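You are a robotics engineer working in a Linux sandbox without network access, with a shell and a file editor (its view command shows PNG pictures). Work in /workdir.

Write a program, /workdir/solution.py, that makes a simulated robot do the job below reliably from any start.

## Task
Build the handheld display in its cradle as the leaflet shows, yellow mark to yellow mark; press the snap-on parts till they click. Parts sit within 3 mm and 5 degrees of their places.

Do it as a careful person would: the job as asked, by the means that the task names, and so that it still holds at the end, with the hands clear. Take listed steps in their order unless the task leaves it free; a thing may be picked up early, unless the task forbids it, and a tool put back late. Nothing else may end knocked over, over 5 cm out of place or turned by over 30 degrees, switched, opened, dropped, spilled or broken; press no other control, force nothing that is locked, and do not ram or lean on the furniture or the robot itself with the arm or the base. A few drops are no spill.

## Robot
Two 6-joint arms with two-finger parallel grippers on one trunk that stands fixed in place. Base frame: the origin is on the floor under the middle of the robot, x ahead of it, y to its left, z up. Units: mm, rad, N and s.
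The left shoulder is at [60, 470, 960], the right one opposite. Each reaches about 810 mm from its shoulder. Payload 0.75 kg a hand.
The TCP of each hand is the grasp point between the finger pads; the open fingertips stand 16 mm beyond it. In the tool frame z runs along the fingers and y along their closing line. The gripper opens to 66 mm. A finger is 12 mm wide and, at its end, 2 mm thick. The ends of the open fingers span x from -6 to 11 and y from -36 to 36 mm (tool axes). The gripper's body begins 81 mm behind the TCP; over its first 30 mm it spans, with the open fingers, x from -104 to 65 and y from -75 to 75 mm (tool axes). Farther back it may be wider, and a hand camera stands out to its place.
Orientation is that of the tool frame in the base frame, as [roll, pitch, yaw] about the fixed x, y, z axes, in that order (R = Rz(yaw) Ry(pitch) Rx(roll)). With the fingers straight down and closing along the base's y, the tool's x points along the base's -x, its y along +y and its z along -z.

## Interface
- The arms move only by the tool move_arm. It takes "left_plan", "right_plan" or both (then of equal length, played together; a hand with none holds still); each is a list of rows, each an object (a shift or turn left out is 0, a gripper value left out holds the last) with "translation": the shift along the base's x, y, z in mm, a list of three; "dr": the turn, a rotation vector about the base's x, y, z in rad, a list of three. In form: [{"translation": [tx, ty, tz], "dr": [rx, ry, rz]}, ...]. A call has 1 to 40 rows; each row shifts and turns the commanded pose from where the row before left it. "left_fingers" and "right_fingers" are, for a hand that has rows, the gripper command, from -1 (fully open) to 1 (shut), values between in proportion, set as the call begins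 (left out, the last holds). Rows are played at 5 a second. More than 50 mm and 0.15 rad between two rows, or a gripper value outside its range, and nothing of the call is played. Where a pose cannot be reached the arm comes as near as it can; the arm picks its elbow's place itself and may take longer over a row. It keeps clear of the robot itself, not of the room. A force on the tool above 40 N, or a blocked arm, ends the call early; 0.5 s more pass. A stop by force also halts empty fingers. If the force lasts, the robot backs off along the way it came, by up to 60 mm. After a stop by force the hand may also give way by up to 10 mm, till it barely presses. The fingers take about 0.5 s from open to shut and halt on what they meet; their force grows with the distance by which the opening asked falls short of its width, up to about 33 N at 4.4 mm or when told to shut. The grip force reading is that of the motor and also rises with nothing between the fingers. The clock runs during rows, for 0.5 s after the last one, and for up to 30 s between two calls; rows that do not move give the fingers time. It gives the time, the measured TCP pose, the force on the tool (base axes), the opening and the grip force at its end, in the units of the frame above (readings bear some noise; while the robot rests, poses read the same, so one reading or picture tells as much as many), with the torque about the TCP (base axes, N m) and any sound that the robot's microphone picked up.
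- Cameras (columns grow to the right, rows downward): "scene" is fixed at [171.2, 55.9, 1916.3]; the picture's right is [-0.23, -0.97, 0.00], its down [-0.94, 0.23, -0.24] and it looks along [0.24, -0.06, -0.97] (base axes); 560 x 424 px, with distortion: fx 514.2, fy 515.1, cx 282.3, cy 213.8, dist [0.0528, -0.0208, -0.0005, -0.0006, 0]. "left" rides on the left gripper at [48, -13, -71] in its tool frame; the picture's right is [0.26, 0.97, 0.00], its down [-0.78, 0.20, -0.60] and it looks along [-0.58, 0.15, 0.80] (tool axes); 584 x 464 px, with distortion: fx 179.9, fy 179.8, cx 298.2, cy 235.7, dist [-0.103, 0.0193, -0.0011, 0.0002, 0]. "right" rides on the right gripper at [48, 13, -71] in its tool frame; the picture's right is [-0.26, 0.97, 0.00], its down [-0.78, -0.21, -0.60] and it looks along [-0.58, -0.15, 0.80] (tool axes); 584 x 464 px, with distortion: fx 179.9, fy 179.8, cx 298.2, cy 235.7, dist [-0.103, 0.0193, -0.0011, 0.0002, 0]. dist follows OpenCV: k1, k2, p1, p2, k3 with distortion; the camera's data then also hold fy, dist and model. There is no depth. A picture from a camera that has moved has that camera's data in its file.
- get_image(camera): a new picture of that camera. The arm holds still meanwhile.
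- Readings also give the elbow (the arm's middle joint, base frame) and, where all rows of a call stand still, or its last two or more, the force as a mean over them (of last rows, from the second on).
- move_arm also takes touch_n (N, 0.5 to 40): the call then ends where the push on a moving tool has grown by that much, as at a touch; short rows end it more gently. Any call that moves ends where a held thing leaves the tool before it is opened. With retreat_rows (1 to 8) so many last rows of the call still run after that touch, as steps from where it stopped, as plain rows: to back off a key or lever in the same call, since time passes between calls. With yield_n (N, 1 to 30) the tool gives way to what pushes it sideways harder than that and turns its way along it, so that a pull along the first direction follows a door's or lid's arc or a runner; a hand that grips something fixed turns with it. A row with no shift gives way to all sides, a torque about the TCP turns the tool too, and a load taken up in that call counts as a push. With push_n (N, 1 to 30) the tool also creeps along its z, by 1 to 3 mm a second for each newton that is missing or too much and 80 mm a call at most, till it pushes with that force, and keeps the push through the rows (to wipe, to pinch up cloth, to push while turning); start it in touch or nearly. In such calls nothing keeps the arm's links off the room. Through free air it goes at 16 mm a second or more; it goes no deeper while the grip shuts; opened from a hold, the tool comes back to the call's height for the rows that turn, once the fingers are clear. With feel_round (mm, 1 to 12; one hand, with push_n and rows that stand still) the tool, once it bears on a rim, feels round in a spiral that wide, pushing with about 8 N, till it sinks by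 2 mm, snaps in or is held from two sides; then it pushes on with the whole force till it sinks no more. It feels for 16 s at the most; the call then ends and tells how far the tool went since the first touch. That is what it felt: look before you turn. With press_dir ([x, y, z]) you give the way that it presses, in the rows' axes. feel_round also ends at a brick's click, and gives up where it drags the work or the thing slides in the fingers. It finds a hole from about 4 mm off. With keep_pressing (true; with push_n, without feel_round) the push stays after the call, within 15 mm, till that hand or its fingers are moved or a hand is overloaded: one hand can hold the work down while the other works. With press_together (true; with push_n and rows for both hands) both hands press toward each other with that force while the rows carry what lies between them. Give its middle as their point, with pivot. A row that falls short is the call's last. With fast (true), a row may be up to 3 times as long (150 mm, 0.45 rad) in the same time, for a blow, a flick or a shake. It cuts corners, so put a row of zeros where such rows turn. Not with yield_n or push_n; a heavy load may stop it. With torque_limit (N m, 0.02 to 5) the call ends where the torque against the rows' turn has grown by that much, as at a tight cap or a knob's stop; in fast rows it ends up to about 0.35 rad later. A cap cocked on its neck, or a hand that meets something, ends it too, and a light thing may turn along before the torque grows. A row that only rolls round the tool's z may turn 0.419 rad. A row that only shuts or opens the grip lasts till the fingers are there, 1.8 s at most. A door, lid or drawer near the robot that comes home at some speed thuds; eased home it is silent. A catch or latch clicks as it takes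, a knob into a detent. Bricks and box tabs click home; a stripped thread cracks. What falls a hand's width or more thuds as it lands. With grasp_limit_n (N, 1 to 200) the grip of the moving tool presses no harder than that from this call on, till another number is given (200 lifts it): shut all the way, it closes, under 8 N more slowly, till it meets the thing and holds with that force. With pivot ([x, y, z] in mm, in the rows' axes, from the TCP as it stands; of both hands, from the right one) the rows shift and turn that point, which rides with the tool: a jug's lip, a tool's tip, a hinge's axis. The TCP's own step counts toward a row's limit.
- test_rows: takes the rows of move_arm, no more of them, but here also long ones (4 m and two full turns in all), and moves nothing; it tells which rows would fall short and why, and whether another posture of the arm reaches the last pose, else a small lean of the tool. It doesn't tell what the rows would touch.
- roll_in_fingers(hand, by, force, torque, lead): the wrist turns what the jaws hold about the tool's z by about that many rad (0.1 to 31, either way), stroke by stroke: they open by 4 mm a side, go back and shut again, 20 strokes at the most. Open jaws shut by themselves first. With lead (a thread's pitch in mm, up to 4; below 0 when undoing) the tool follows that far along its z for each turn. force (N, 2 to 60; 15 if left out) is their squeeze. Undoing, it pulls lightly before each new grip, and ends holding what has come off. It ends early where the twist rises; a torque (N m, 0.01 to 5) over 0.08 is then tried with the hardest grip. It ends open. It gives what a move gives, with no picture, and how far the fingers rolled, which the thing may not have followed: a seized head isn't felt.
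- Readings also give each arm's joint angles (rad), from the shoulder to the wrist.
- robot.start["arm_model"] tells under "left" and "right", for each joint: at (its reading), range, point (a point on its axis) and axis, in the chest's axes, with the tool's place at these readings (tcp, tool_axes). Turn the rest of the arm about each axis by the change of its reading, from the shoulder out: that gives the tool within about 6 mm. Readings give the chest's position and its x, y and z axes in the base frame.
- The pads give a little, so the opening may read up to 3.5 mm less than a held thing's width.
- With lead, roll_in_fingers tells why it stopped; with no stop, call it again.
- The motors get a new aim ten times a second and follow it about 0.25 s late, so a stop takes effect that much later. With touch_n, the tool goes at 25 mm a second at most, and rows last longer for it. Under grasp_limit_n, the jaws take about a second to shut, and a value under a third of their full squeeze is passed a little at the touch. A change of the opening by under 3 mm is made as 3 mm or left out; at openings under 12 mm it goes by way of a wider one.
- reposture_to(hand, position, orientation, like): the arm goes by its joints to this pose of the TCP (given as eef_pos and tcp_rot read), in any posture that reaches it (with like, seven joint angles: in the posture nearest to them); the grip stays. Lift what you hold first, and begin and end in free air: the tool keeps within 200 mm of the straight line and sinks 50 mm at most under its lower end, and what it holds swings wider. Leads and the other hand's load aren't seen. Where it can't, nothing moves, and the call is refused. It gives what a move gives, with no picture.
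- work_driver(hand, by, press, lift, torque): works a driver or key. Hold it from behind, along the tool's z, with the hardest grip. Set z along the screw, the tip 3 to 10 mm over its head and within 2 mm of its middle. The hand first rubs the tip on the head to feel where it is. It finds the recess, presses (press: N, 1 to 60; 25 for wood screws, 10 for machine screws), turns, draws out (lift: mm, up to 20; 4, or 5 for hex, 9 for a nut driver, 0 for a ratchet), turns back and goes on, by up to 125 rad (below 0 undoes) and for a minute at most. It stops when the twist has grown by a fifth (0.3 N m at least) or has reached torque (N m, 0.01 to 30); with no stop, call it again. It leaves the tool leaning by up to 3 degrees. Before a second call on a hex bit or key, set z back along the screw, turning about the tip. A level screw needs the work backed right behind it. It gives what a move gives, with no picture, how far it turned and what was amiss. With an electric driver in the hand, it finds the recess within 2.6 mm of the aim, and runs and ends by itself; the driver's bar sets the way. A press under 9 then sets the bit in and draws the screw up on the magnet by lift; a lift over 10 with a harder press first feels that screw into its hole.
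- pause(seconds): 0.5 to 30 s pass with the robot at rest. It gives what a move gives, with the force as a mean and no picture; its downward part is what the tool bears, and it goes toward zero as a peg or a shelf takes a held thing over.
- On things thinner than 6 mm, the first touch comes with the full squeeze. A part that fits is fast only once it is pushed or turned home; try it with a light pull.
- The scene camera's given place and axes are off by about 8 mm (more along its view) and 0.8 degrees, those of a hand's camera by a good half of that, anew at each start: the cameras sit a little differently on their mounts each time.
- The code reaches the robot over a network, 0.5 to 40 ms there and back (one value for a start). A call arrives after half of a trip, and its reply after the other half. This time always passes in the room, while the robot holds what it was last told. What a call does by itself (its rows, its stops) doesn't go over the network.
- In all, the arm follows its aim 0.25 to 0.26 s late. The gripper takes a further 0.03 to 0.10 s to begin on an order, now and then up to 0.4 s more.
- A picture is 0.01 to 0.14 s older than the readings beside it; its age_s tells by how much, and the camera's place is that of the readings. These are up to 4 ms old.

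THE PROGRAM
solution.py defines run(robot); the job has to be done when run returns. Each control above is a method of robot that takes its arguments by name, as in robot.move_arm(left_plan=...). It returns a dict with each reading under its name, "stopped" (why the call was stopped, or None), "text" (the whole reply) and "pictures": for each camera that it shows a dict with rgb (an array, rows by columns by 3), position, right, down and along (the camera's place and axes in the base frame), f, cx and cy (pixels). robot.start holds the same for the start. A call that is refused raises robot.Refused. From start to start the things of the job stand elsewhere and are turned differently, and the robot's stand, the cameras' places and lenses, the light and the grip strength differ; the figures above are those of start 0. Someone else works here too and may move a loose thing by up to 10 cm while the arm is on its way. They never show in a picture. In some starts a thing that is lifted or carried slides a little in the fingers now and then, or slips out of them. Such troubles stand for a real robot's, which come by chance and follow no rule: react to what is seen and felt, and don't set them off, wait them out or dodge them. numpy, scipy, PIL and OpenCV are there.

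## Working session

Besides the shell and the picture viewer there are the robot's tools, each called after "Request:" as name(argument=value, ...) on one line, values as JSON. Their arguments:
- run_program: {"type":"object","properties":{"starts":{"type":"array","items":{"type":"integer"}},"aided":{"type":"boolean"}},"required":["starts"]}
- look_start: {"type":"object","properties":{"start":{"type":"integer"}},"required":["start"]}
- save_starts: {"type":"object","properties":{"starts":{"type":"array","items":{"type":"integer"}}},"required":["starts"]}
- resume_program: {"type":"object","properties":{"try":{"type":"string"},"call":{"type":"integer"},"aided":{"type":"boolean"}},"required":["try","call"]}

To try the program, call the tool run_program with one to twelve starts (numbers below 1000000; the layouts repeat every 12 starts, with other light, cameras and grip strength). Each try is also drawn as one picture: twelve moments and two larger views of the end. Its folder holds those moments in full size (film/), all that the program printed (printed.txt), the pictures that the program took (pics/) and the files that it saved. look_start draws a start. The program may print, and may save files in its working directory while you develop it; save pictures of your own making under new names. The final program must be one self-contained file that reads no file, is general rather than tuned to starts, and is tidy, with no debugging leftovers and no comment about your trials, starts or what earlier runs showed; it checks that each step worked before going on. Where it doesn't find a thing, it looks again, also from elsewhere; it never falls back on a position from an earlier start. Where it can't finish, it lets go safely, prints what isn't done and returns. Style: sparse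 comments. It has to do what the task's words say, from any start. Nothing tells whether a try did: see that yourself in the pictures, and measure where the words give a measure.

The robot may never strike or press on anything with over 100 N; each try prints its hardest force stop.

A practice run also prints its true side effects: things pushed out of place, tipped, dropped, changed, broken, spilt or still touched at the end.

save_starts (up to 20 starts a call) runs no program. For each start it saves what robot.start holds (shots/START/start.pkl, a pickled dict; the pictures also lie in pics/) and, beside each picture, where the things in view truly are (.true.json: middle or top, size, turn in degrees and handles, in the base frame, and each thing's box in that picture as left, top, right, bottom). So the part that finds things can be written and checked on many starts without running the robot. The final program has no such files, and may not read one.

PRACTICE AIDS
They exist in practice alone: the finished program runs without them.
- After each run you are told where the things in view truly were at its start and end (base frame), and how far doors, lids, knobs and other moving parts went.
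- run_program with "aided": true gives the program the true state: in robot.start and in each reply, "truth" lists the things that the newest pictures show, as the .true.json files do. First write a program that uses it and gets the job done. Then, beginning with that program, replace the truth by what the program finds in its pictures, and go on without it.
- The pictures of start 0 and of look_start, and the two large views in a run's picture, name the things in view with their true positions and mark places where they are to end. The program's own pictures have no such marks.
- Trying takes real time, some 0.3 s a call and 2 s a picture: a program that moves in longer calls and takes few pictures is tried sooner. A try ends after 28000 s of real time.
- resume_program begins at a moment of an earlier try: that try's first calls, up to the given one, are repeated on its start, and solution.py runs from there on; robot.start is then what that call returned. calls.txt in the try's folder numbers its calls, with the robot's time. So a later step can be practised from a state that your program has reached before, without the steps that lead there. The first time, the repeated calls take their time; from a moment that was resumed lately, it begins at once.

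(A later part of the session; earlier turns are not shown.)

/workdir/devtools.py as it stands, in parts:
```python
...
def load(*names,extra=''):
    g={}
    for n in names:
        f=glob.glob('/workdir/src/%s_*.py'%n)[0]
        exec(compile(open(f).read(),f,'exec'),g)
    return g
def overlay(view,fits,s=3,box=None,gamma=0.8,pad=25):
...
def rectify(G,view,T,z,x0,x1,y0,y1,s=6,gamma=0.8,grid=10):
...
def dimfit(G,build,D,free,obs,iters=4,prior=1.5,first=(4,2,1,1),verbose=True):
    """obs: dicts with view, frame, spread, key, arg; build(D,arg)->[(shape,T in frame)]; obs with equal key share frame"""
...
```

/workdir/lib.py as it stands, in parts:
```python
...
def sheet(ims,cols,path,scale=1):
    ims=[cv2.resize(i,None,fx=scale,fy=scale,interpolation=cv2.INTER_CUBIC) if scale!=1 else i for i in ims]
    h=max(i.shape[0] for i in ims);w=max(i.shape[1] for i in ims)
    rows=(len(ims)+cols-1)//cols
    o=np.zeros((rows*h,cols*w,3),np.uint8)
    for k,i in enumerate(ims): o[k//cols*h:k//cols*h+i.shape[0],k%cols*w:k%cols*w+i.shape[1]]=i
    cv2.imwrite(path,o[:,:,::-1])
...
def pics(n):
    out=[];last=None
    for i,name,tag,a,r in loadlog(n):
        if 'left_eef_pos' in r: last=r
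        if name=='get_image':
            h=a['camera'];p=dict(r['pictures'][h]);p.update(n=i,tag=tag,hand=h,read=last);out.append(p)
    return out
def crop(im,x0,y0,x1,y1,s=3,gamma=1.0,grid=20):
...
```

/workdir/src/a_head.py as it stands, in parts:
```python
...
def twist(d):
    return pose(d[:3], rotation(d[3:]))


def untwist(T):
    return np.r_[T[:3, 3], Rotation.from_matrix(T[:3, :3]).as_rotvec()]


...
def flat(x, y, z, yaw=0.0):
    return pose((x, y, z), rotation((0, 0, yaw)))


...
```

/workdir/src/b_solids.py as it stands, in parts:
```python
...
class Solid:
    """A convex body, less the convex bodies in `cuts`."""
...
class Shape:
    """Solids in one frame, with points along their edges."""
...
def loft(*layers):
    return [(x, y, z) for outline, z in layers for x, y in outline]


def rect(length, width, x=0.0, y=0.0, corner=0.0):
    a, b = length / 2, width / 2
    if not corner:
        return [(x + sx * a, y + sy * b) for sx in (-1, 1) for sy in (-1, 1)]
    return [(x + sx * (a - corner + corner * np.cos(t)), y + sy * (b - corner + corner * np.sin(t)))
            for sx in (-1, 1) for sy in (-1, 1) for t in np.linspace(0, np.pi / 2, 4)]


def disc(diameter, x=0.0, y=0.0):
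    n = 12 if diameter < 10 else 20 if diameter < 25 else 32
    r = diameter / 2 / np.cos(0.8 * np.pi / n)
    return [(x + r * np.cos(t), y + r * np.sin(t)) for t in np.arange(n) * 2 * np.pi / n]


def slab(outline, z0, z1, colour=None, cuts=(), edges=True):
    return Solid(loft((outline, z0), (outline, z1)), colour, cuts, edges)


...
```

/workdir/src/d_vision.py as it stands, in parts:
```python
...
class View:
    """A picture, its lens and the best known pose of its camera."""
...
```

View /workdir/tmp/a.png

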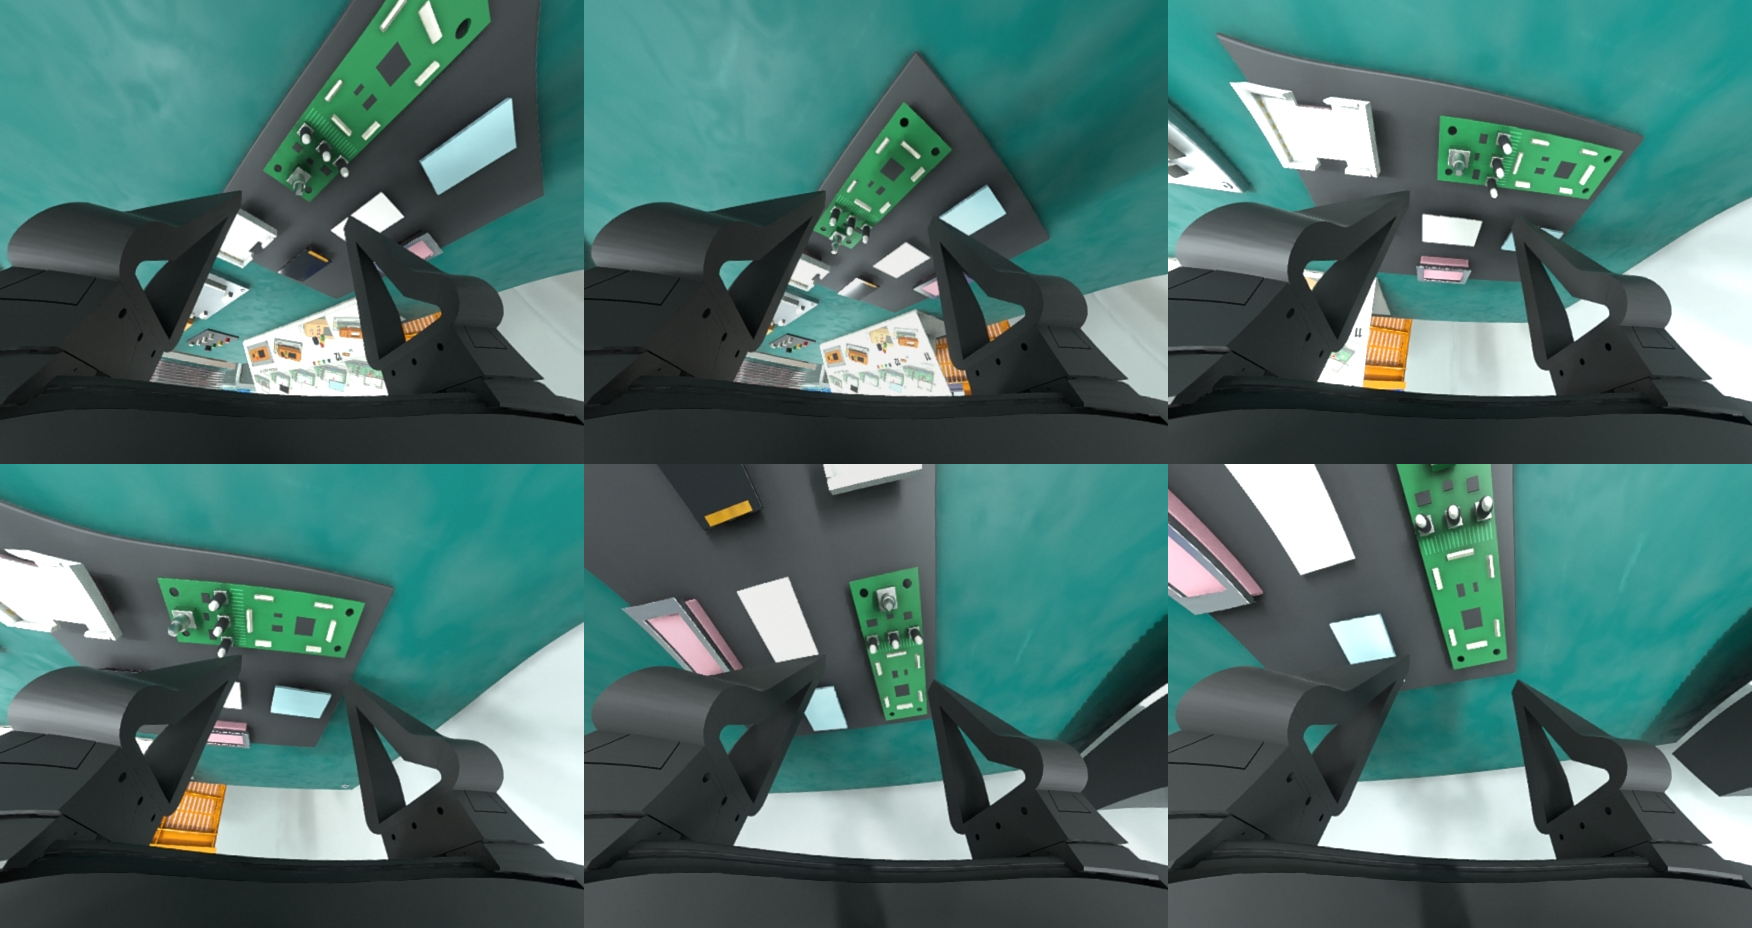

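View /workdir/tmp/b.png

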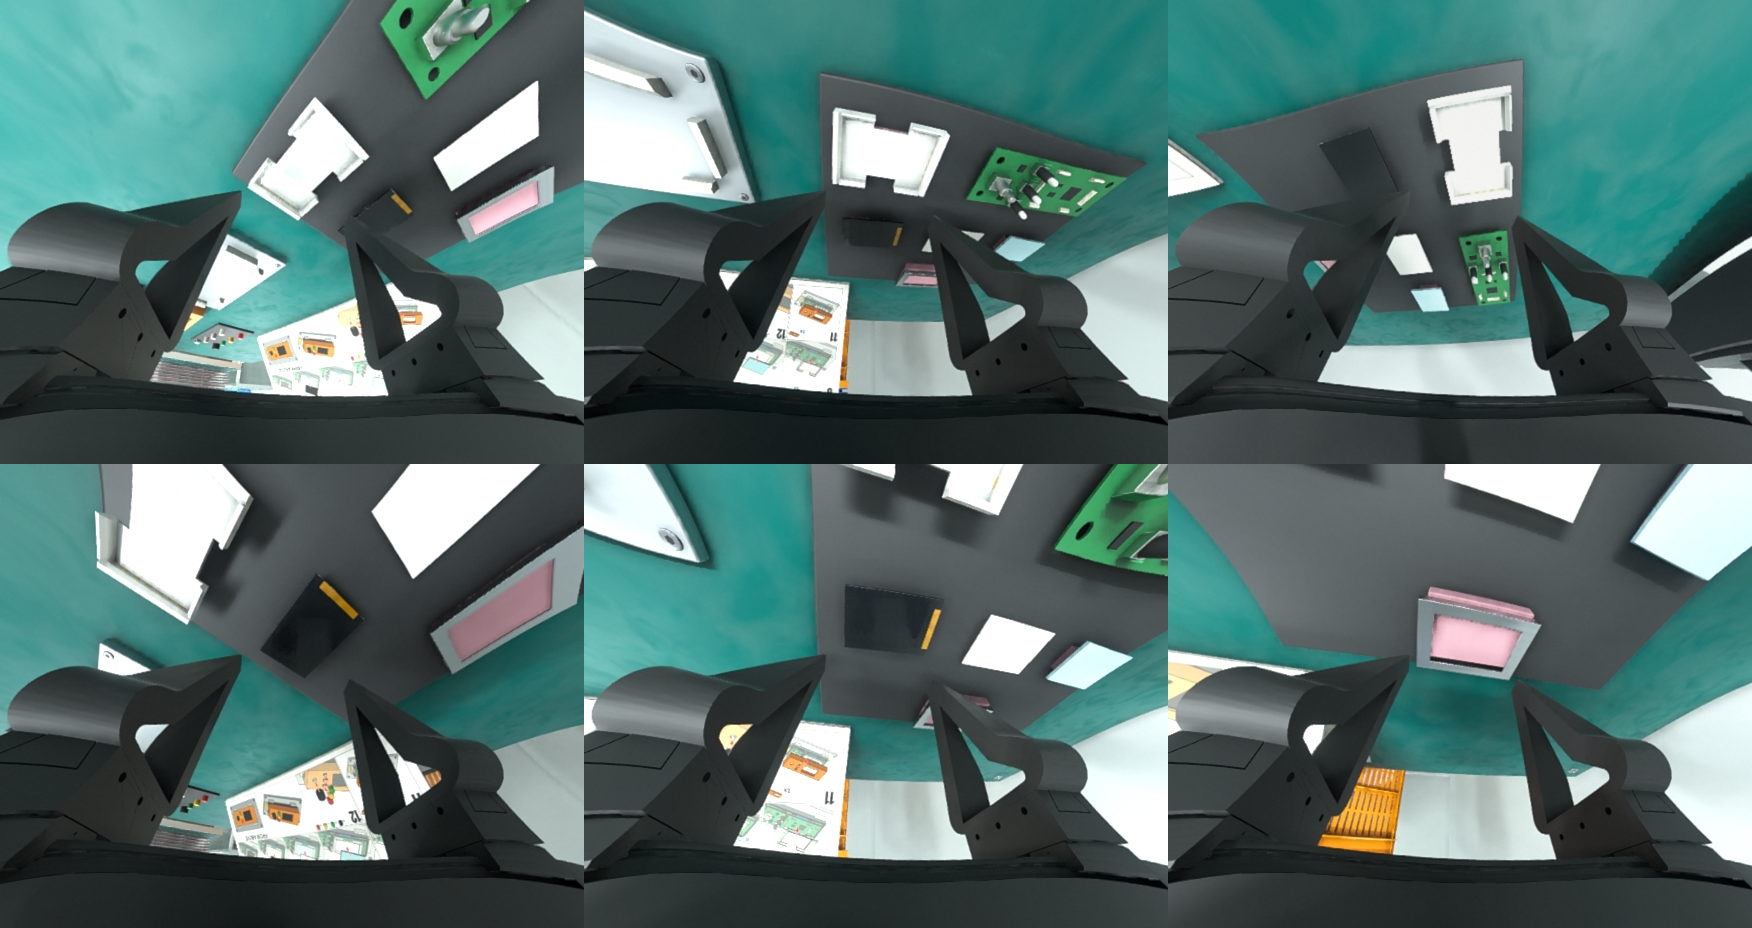

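View /workdir/tmp/c.png

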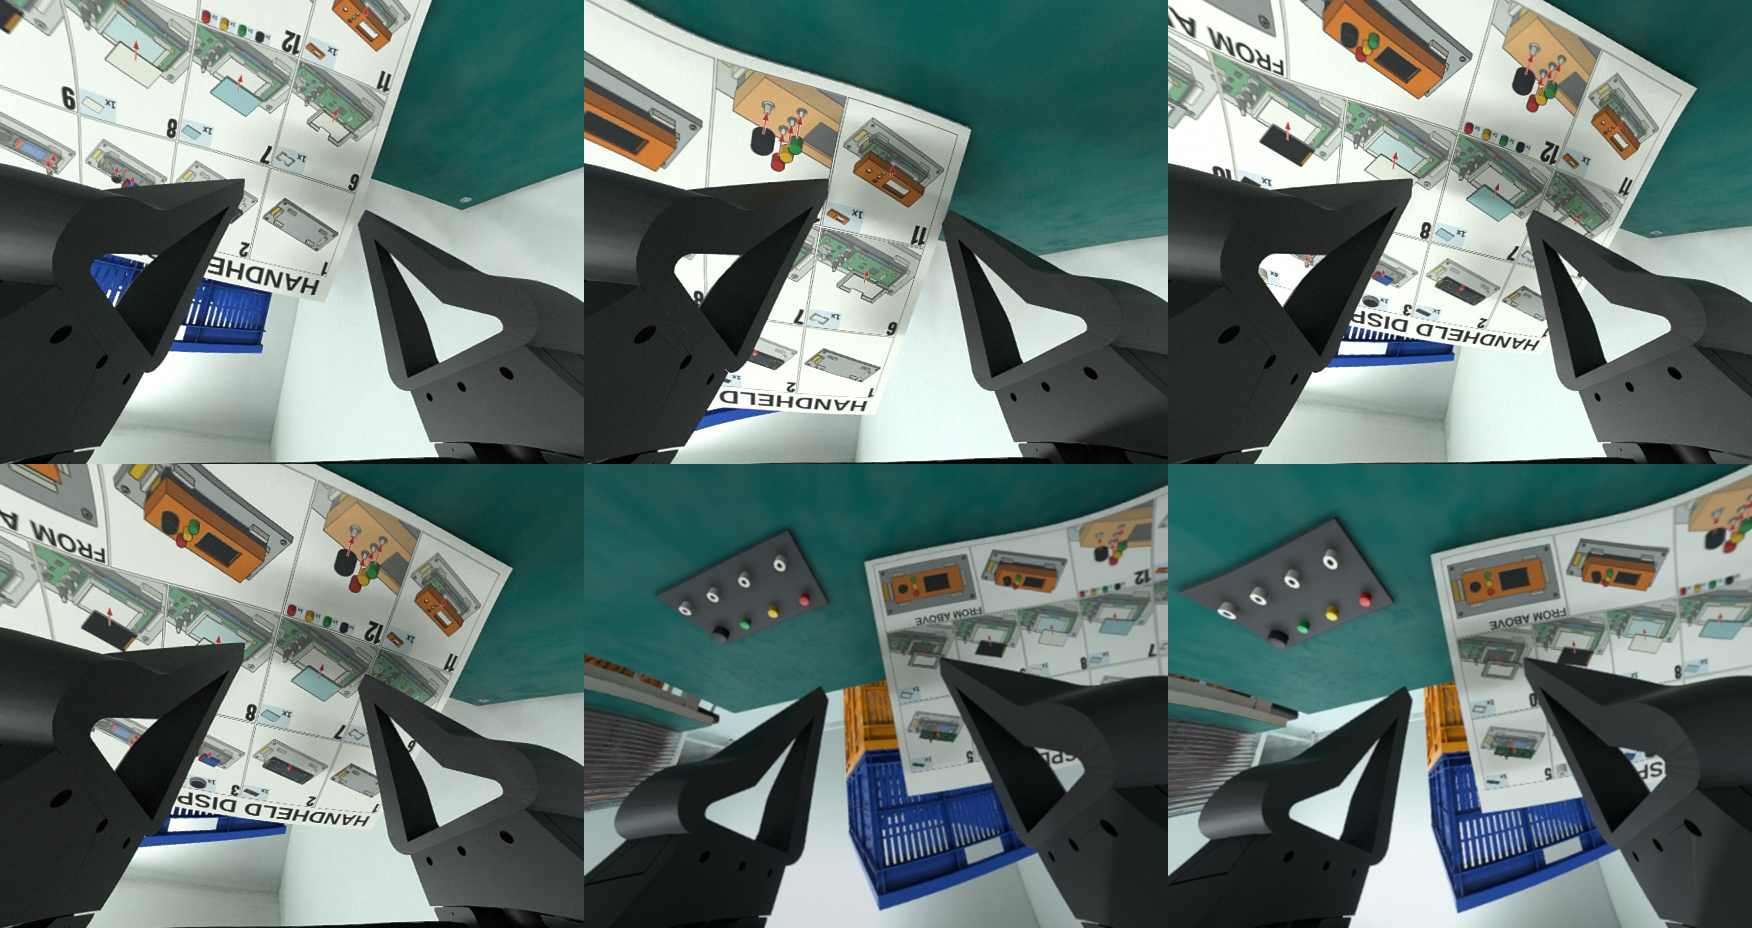

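```bash
cd /workdir && python3 -c "
from lib import *
P=pics(8)
ims=[crop(P[7]['rgb'],210,0,584,220,4,0.7,0),crop(P[0]['rgb'],210,80,420,260,4,0.7,0),crop(P[15]['rgb'],210,80,350,290,4,0.7,0)]
sheet([ims[0],np.hstack([np.pad(ims[1],((0,120),(0,0),(0,0))),ims[2]])],1,'tmp/a.png')
print(json.load(open('shots/4/'+[f for f in __import__('os').listdir('shots/4') if 'true' in f][0])) if 0 else __import__('os').listdir('shots/4'))
"; ls pics | head; cat shots/4/pics/000_scene.true.json 2>/dev/null | head -c 1500
```

```text
['start.pkl', 'pics']
{"time_s": 0.0, "things": [{"name": "back shell", "centre": [411.0, -209.0, 752.0], "size": [150.0, 58.0, 24.0], "yaw": -76.0, "tilt": 0, "foot_top_z": [740.0, 764.0], "box": [243, 257, 302, 319]}, {"name": "round speaker", "centre": [518.0, -354.0, 745.0], "size": [28.0, 28.0, 10.0], "yaw": -91.0, "tilt": 0, "foot_top_z": [740.0, 750.0], "box": [338, 324, 353, 339]}, {"name": "white spacer", "centre": [612.0, -226.0, 752.0], "size": [12.0, 12.0, 13.0], "yaw": -90.0, "tilt": 0, "foot_top_z": [746.0, 759.0], "box": [360, 265, 365, 273]}, {"name": "white spacer", "centre": [612.0, -278.0, 752.0], "size": [12.0, 12.0, 13.0], "yaw": -90.0, "tilt": 0, "foot_top_z": [746.0, 759.0], "box": [370, 283, 377, 291]}, {"name": "white spacer", "centre": [612.0, -330.0, 752.0], "size": [12.0, 12.0, 13.0], "yaw": -90.0, "tilt": 0, "foot_top_z": [746.0, 759.0], "box": [382, 303, 389, 312]}, {"name": "white spacer", "centre": [612.0, -382.0, 752.0], "size": [12.0, 12.0, 13.0], "yaw": -90.0, "tilt": 0, "foot_top_z": [746.0, 759.0], "box": [395, 324, 402, 334]}, {"name": "circuit board", "centre": [474.0, 340.0, 771.0], "size": [137.0, 46.0, 29.0], "yaw": -86.0, "tilt": 0, "foot_top_z": [757.0, 786.0], "box": [228, 130, 256, 156]}, {"name": "light guide",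 "centre": [558.0, 385.0, 758.0], "size": [58.0, 40.0, 3.0], "yaw": -91.0, "tilt": 0, "foot_top_z": [757.0, 760.0], "box": [256, 125, 273, 136]}, {"name": "diffuser", "centre": [561.0, 293.0, 757.0], "size": [58.0, 40.0, 1.0], "yaw": -88.0, "til
```

View /workdir/tmp/a.png

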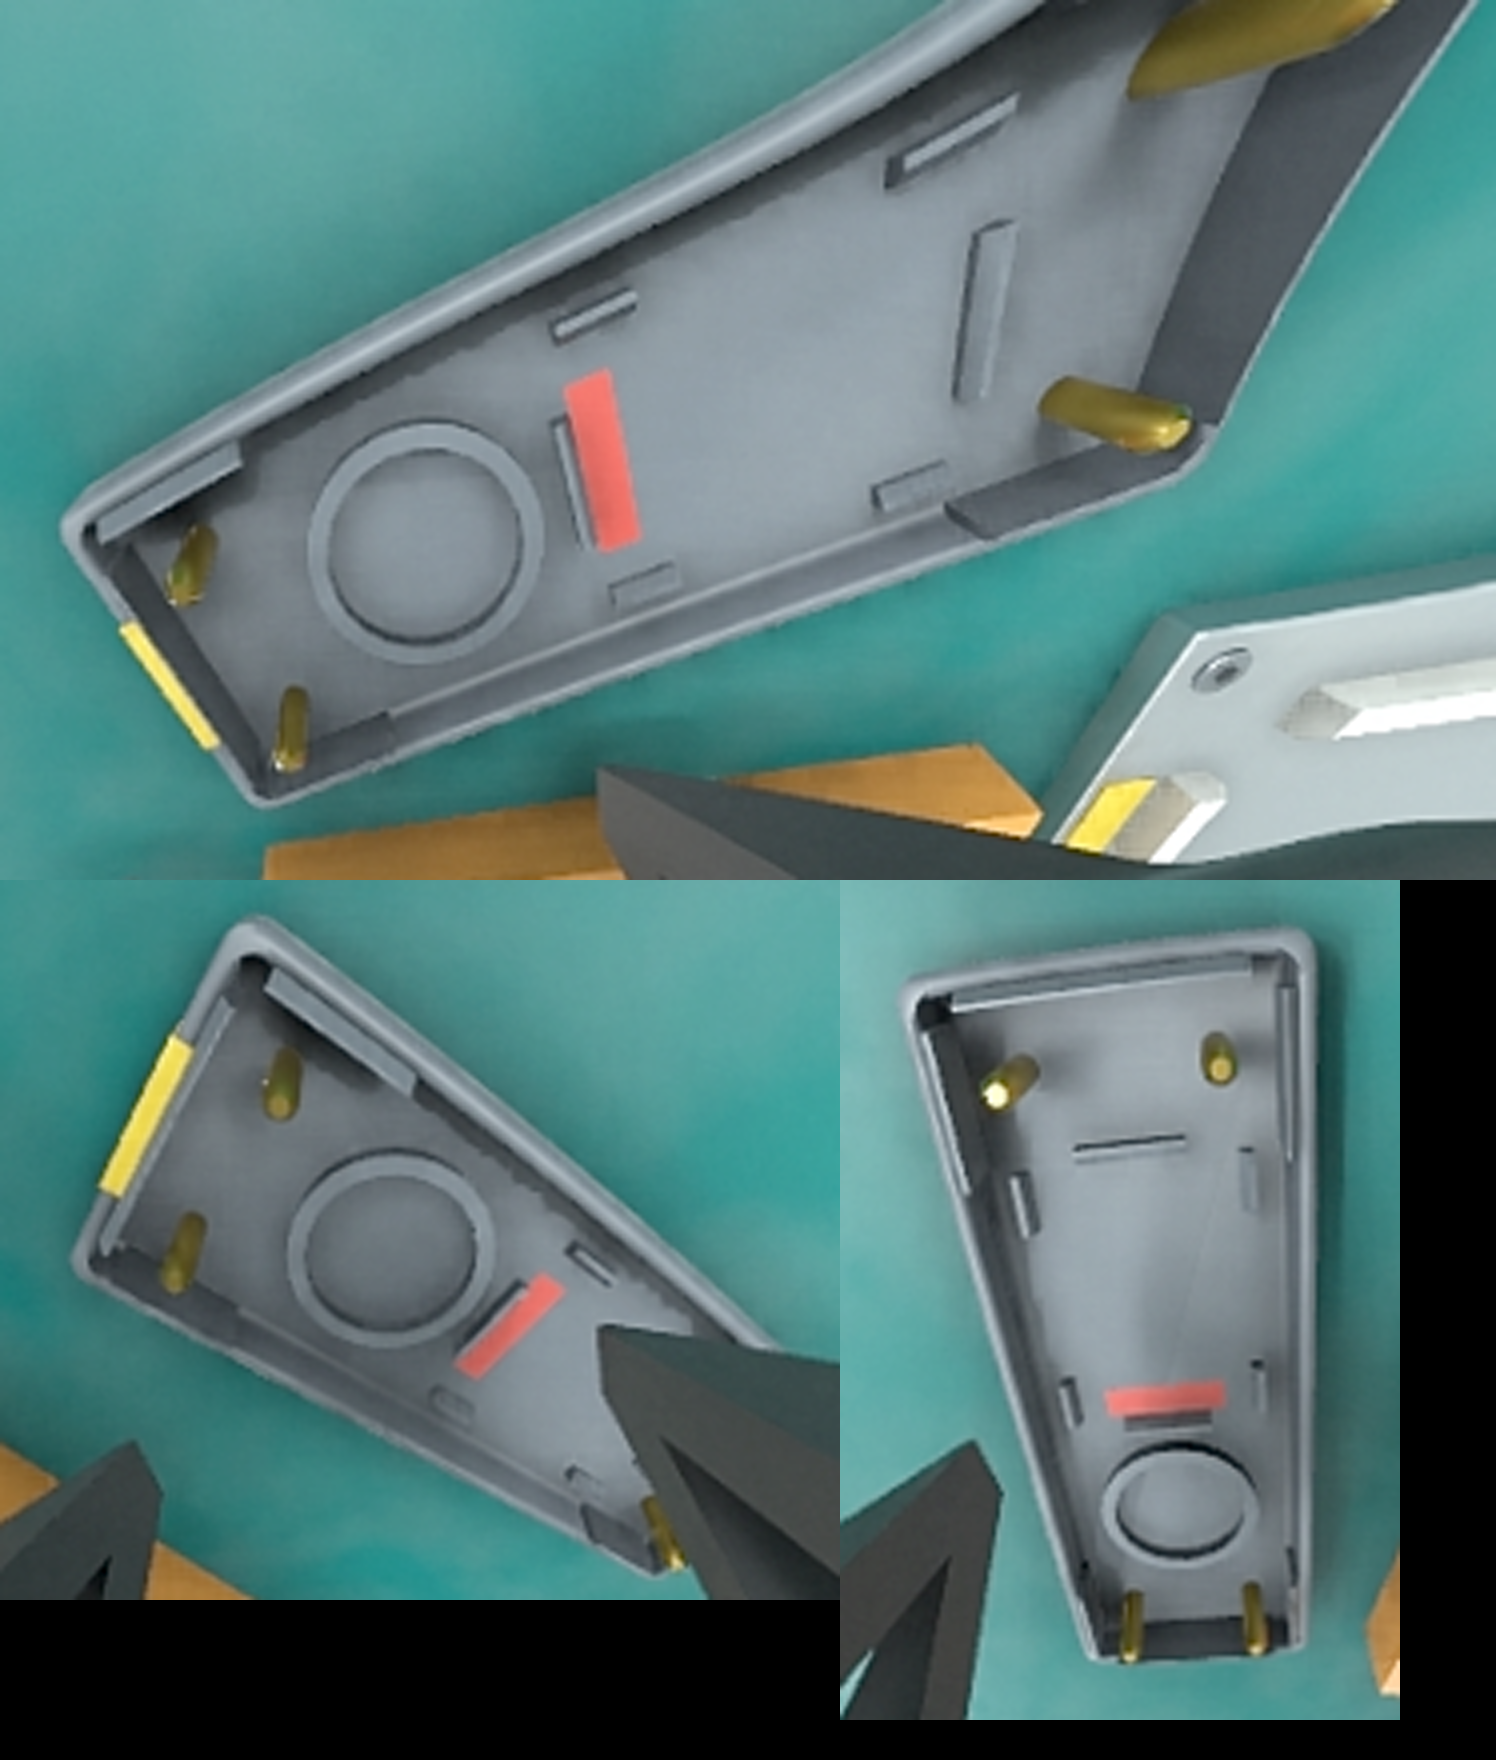

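```bash
cd /workdir && cat > mdl.py <<'E'
from devtools import *
import time,sys
G=load('a','b','d');G.update(BENCH_Z=740,BENCH=(45,135,125));globals().update({k:v for k,v in G.items() if not k.startswith('__')})
np.set_printoptions(precision=2,suppress=True,linewidth=200)
def adj(T):
    R,p=T[:3,:3],T[:3,3];P=np.array([[0,-p[2],p[1]],[p[2],0,-p[0]],[-p[1],p[0],0]])
    return np.block([[R,P@R],[np.zeros((3,3)),R]])
_m={}
def views(n):
    P=pics(n);out=[]
    for p in P:
        h=p['hand']
        if (n,h) not in _m:
            A=np.array([q['rgb'] for q in P if q['hand']==h and q['read'][h+'_gripper_width']>64]).astype(np.int16)
            ch=(A.max(3)-A.min(3))
            m=(np.percentile(ch,85,axis=0)<28)&(np.percentile(A.max(3),85,axis=0)<150);m[:170]=0
            _m[n,h]=cv2.dilate(m.astype(np.uint8),np.ones((5,5),np.uint8))
        v=View(p);v.hidden=_m[n,h];v.pic=p;out.append(v)
    return out
def locate(v,group,T,others=(),sp=(7,7,7,.04,.04,.04),scales=(4,2,1,1)):
    best=None
    S=adj(inv(T)@v.T)@np.diag(sp)
    rng=np.random.default_rng(1)
    for k in range(6):
        T0=T@twist(S@rng.standard_normal(6)*(0.7 if k else 0))
        f=Fit(v,[(s,T0@L) for s,L in group],T0,S,others,scales)
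        if best is None or f.score>best.score: best=f
        if f.score>.6: break
    return best
def mkobs(V,idx,group,T,**k):
    obs=[]
    for i in idx:
        v=V[i];f=locate(v,group,T,**k)
        v.T=T@inv(f.frame)@v.T
        print(i,'%.2f'%f.score,untwist(inv(v.T)@View(v.pic).T)*[1,1,1,57,57,57])
        obs.append(dict(view=v,frame=T.copy(),spread=np.array([4,4,4,.04,.04,.04])))
    return obs
def show(obs,path,cols=3,W=560,gamma=.7,grp=None):
    ims=[]
    for o in obs:
        f=o['fit'];im=overlay(o['view'],[f],1,pad=12);s=min(W/im.shape[1],W/im.shape[0])
        ims.append(overlay(o['view'],[f],s,gamma=gamma,pad=12))
    sheet(ims,cols,path)
I4=np.eye(4)
E
cat > m_shell.py <<'E'
from mdl import *
def build(D,arg=None):
    g=(105,113,122);dk=(80,86,95)
    L,W,H=D['L'],D['W'],D['H']
    body=slab(rect(L,W,corner=4),0,H,g,cuts=[slab(rect(L-2*D['t'],W-2*D['t'],corner=1.5),D['fl'],40,g)])
    ring=slab(disc(D['ro'],D['rx']),D['fl'],D['rh'],(95,105,115),cuts=[slab(disc(D['ri'],D['rx']),D['fl']-1,40)])
    red=slab(rect(D['mw'],D['ml'],D['mx']),D['fl'],D['fl']+.1,(240,70,70))
    yel=slab(rect(D['yw'],D['yl'],D['yx']),H-1,D['yz'],(230,200,50))
    posts=[Solid(loft((disc(D['pd'],x,y),D['fl']),(disc(D['pd'],x,y),D['pz']),(disc(D['pt'],x,y),24)),(105,90,25)) for x in(D['px1'],D['px2']) for y in(D['py'],-D['py'])]
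    return [(Shape([body,ring,red,yel]+posts),I4)]
D=dict(L=150,W=58,H=14,t=2.5,fl=2,ro=35,ri=29,rx=35,rh=4,mw=6,ml=24,mx=10,yw=2.5,yl=22,yx=74,yz=14.2,pd=5,pz=21,pt=3,px1=62,px2=-62,py=17)
V=views(8)
T=flat(411,-209,740,-76*DEG)
obs=mkobs(V,(0,1,7,8,14,15,21,22),build(D),T)
D=dimfit(G,build,D,[k for k in D if k not in('L',)],obs,8,prior=3,first=(2,1,1))
show(obs,'tmp/a.png',3)
pickle.dump((D,[(o['view'].pic['n'],inv(o['frame'])@o['view'].T) for o in obs]),open('tmp/shell.pkl','wb'))
E
time python3 m_shell.py
```

```text
0 0.40 [ 3.48 -1.31  0.37 -2.81 -1.27  3.84]
1 0.39 [12.39  2.29  2.04 -2.54 -1.62  3.35]
7 0.37 [-1.99 -3.22 -1.1  -2.23  0.21  5.69]
8 0.39 [-1.3  -3.76 -2.58 -1.99  0.06  5.35]
14 0.35 [  1.61   5.23 -14.76   0.72   0.75   4.23]
15 0.30 [ 2.84  0.32  3.52  0.94 -2.08  1.83]
21 0.29 [ 7.55  4.85 -7.44  2.51 -1.49  3.98]
22 0.33 [-2.95 -1.8  -9.31  1.13  1.22  4.43]
scores 0.40 0.40 0.37 0.37 0.35 0.31 0.30 0.33
scores 0.43 0.43 0.37 0.39 0.32 0.32 0.32 0.34
W=58.59(0.28), H=12.07(0.80), t=2.91(0.22), fl=1.60(0.76), ro=35.49(0.43), ri=29.14(1.57), rx=34.28(0.43), rh=3.24(0.96), mw=5.95(0.22), ml=25.46(0.94), mx=9.54(0.39), yw=3.09(0.34), yl=22.29(1.56), yx=73.84(0.42), yz=15.31(0.96), pd=5.10(0.41), pz=21.55(2.01), pt=2.70(0.75), px1=61.91(0.47), px2=-61.66(0.47), py=16.56(0.28)
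real	0m17.066s
user	0m24.901s
sys	0m0.489s
```

View /workdir/tmp/a.png

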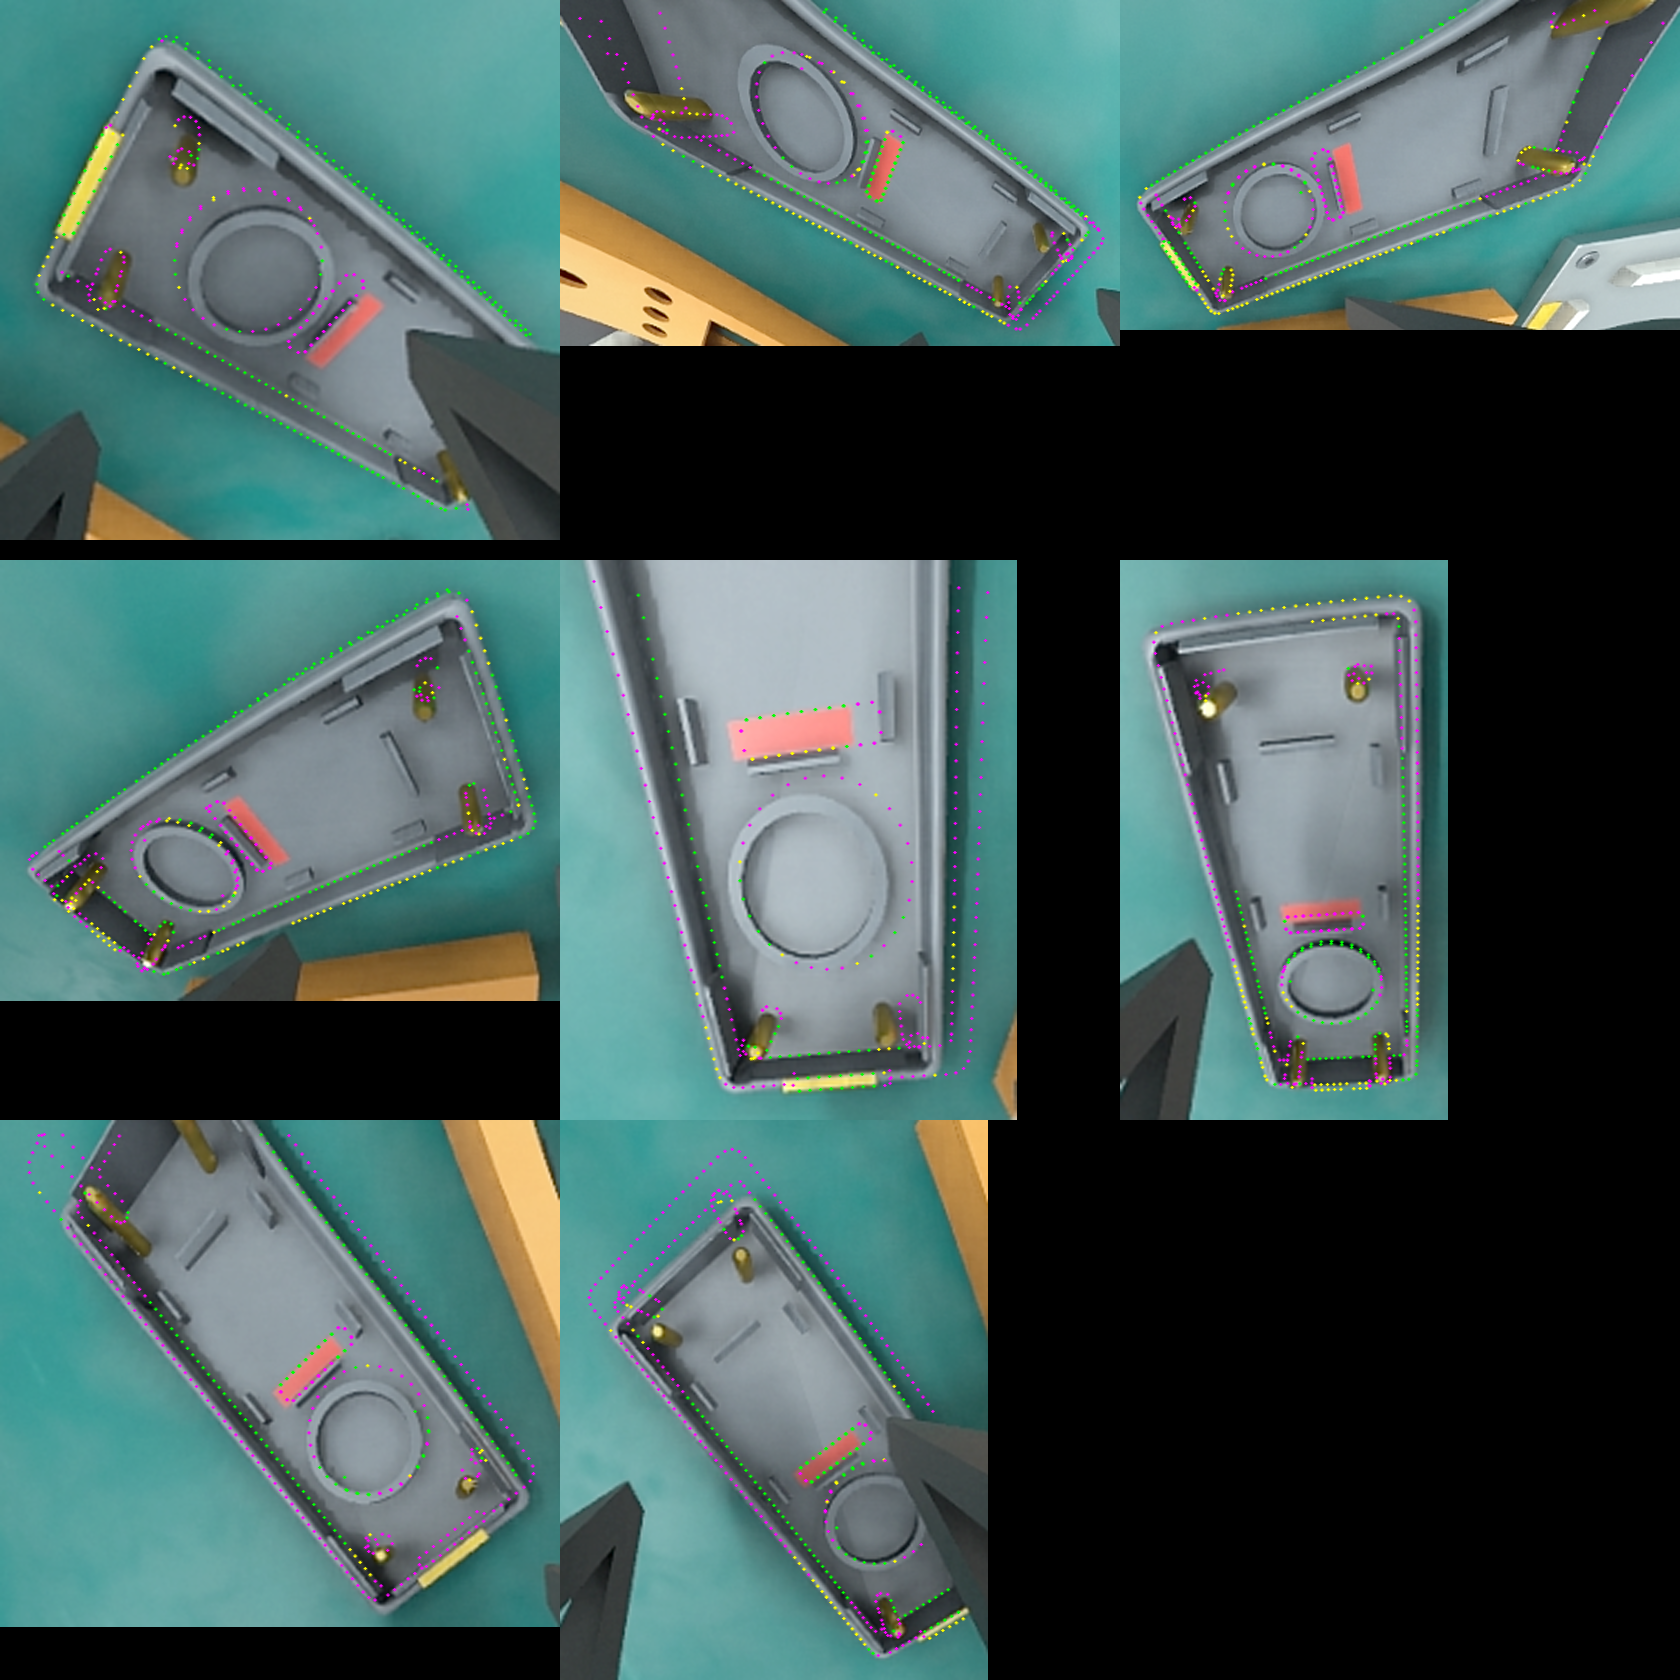

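```bash
cd /workdir && cat > m_cover.py <<'E'
from mdl import *
def build(D,arg=None):
    return [(Shape([slab(rect(150,58),0,22,(240,165,70))]),I4)]
V=views(8)
T=flat(505,-204,740,-89*DEG)
obs=mkobs(V,(2,9,16,23,10,15,21,22,24),build({}),T)
D=dimfit(G,build,{},[],obs,1,prior=3,first=(2,1,1))
show(obs,'tmp/a.png',3)
sheet([rectify(G,o['view'],o['frame'],22,-85,85,-35,35,4.5) for o in obs],2,'tmp/b.png')
E
time python3 m_cover.py
```

```text
2 0.11 [ -7.41 -10.32  -9.15   3.42  -2.32   1.67]
9 0.71 [ 1.46  4.22  2.18  1.01 -0.71  4.51]
16 0.60 [ 3.64  7.13  1.8   2.85 -1.51  2.8 ]
23 0.63 [11.76  7.41  0.87  2.08 -3.24  3.07]
10 0.82 [1.48 5.29 2.41 2.42 0.08 3.91]
15 0.77 [ 4.3   7.73  2.16  3.6  -2.87  2.62]
21 0.75 [ 9.88  8.57  0.49  2.2  -2.31  4.2 ]
22 0.78 [10.31  8.54  0.28  2.43 -2.89  3.79]
24 0.71 [ 9.52  8.66 -1.    2.99 -3.35  2.7 ]
scores 0.11 0.71 0.60 0.65 0.72 0.76 0.75 0.77 0.71

real	0m4.020s
user	0m4.434s
sys	0m0.439s
```

View /workdir/tmp/b.png

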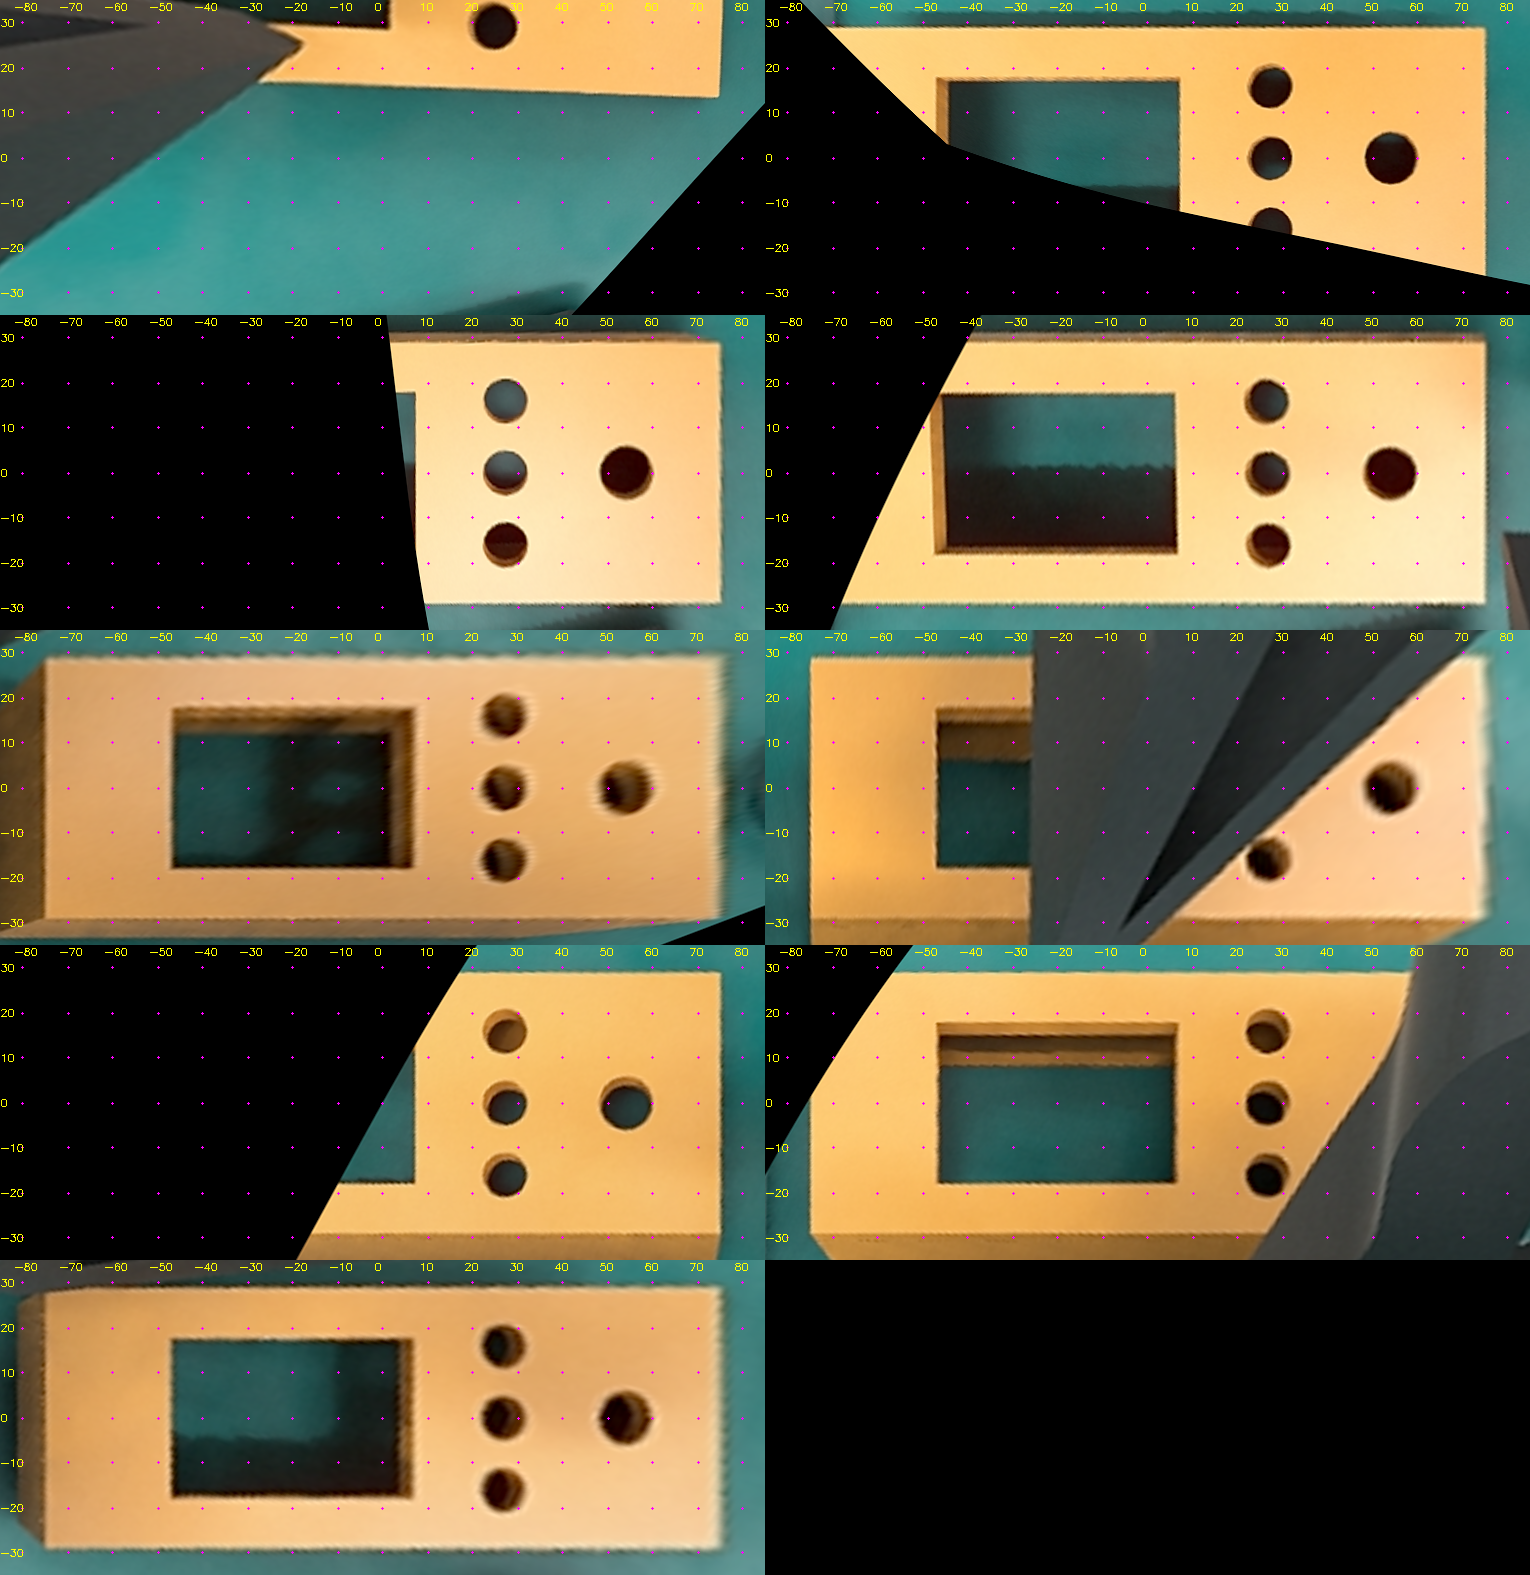

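```bash
cd /workdir && cat > m_cover.py <<'E'
from mdl import *
def build(D,arg=None):
    holes=[slab(disc(D['kd'],D['kx'],y),22-D['top']-1,30) for y in(-D['ky'],0,D['ky'])]+[slab(disc(D['nd'],D['nx']),22-D['top']-1,30),slab(rect(D['wl'],D['ww'],D['wx']),22-D['top']-1,30)]
    return [(Shape([slab(rect(150,D['W']),0,D['H'],(240,165,70),cuts=holes+[slab(rect(145,53),-1,D['H']-D['top'],(90,60,30))])]),I4)]
D=dict(W=58,H=22,top=2.5,kd=9.6,kx=27,ky=16,nd=11.6,nx=54,wl=54,ww=35,wx=-20)
V=views(8)
T=flat(505,-204,740,-89*DEG)
idx=(7,8,9,10,14,15,16,17,21,22,23,24)
obs=mkobs(V,idx,build(D),T)
D=dimfit(G,build,D,list(D),obs,4,prior=3,first=(2,1,1))
show(obs,'tmp/a.png',4,420)
C={}
for i,o in zip(idx,obs): o['view'].T=T@inv(o['frame'])@o['view'].T;C[i]=o['view'].T
pickle.dump(C,open('tmp/cams_cover.pkl','wb'))
S=flat(411,-209,740,-76*DEG)
sheet([rectify(G,V[i],S,z,-85,85,-35,35,4.5) for i in (7,8,14,15,21) for z in (2,12)],2,'tmp/b.png')
E
time python3 m_cover.py
```

```text
7 0.81 [ 1.49  3.48  1.91  1.28 -1.06  4.78]
8 0.79 [ 1.9   3.7   1.99  1.9  -0.93  4.56]
9 0.70 [ 1.39  4.07  2.27  0.95 -0.7   4.53]
10 0.82 [1.48 5.28 2.42 2.42 0.07 3.91]
14 0.77 [ 4.07  6.98  2.78  3.17 -2.52  3.22]
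15 0.77 [ 4.29  7.66  2.19  3.59 -2.86  2.63]
16 0.60 [ 3.97  7.79  3.01  3.33 -1.76  2.73]
17 0.73 [ 4.15  7.87  1.51  3.87 -2.15  1.4 ]
21 0.75 [ 9.87  8.55  0.45  2.18 -2.31  4.21]
22 0.78 [10.31  8.52  0.41  2.46 -2.86  3.78]
23 0.64 [11.79  7.25  0.81  2.01 -3.24  3.05]
24 0.71 [ 9.68  8.73 -1.23  3.04 -3.41  2.73]
scores 0.81 0.76 0.70 0.72 0.76 0.75 0.60 0.72 0.75 0.77 0.65 0.71
scores 0.81 0.76 0.70 0.72 0.77 0.75 0.60 0.72 0.75 0.77 0.70 0.71
W=58.07(0.35), H=22.07(0.29), top=2.00(1.79), kd=9.63(0.48), kx=26.95(0.54), ky=16.09(0.62), nd=11.53(0.56), nx=54.01(0.41), wl=53.88(2.73), ww=35.20(0.74), wx=-20.08(1.86)
real	0m7.211s
user	0m9.999s
sys	0m0.499s
```

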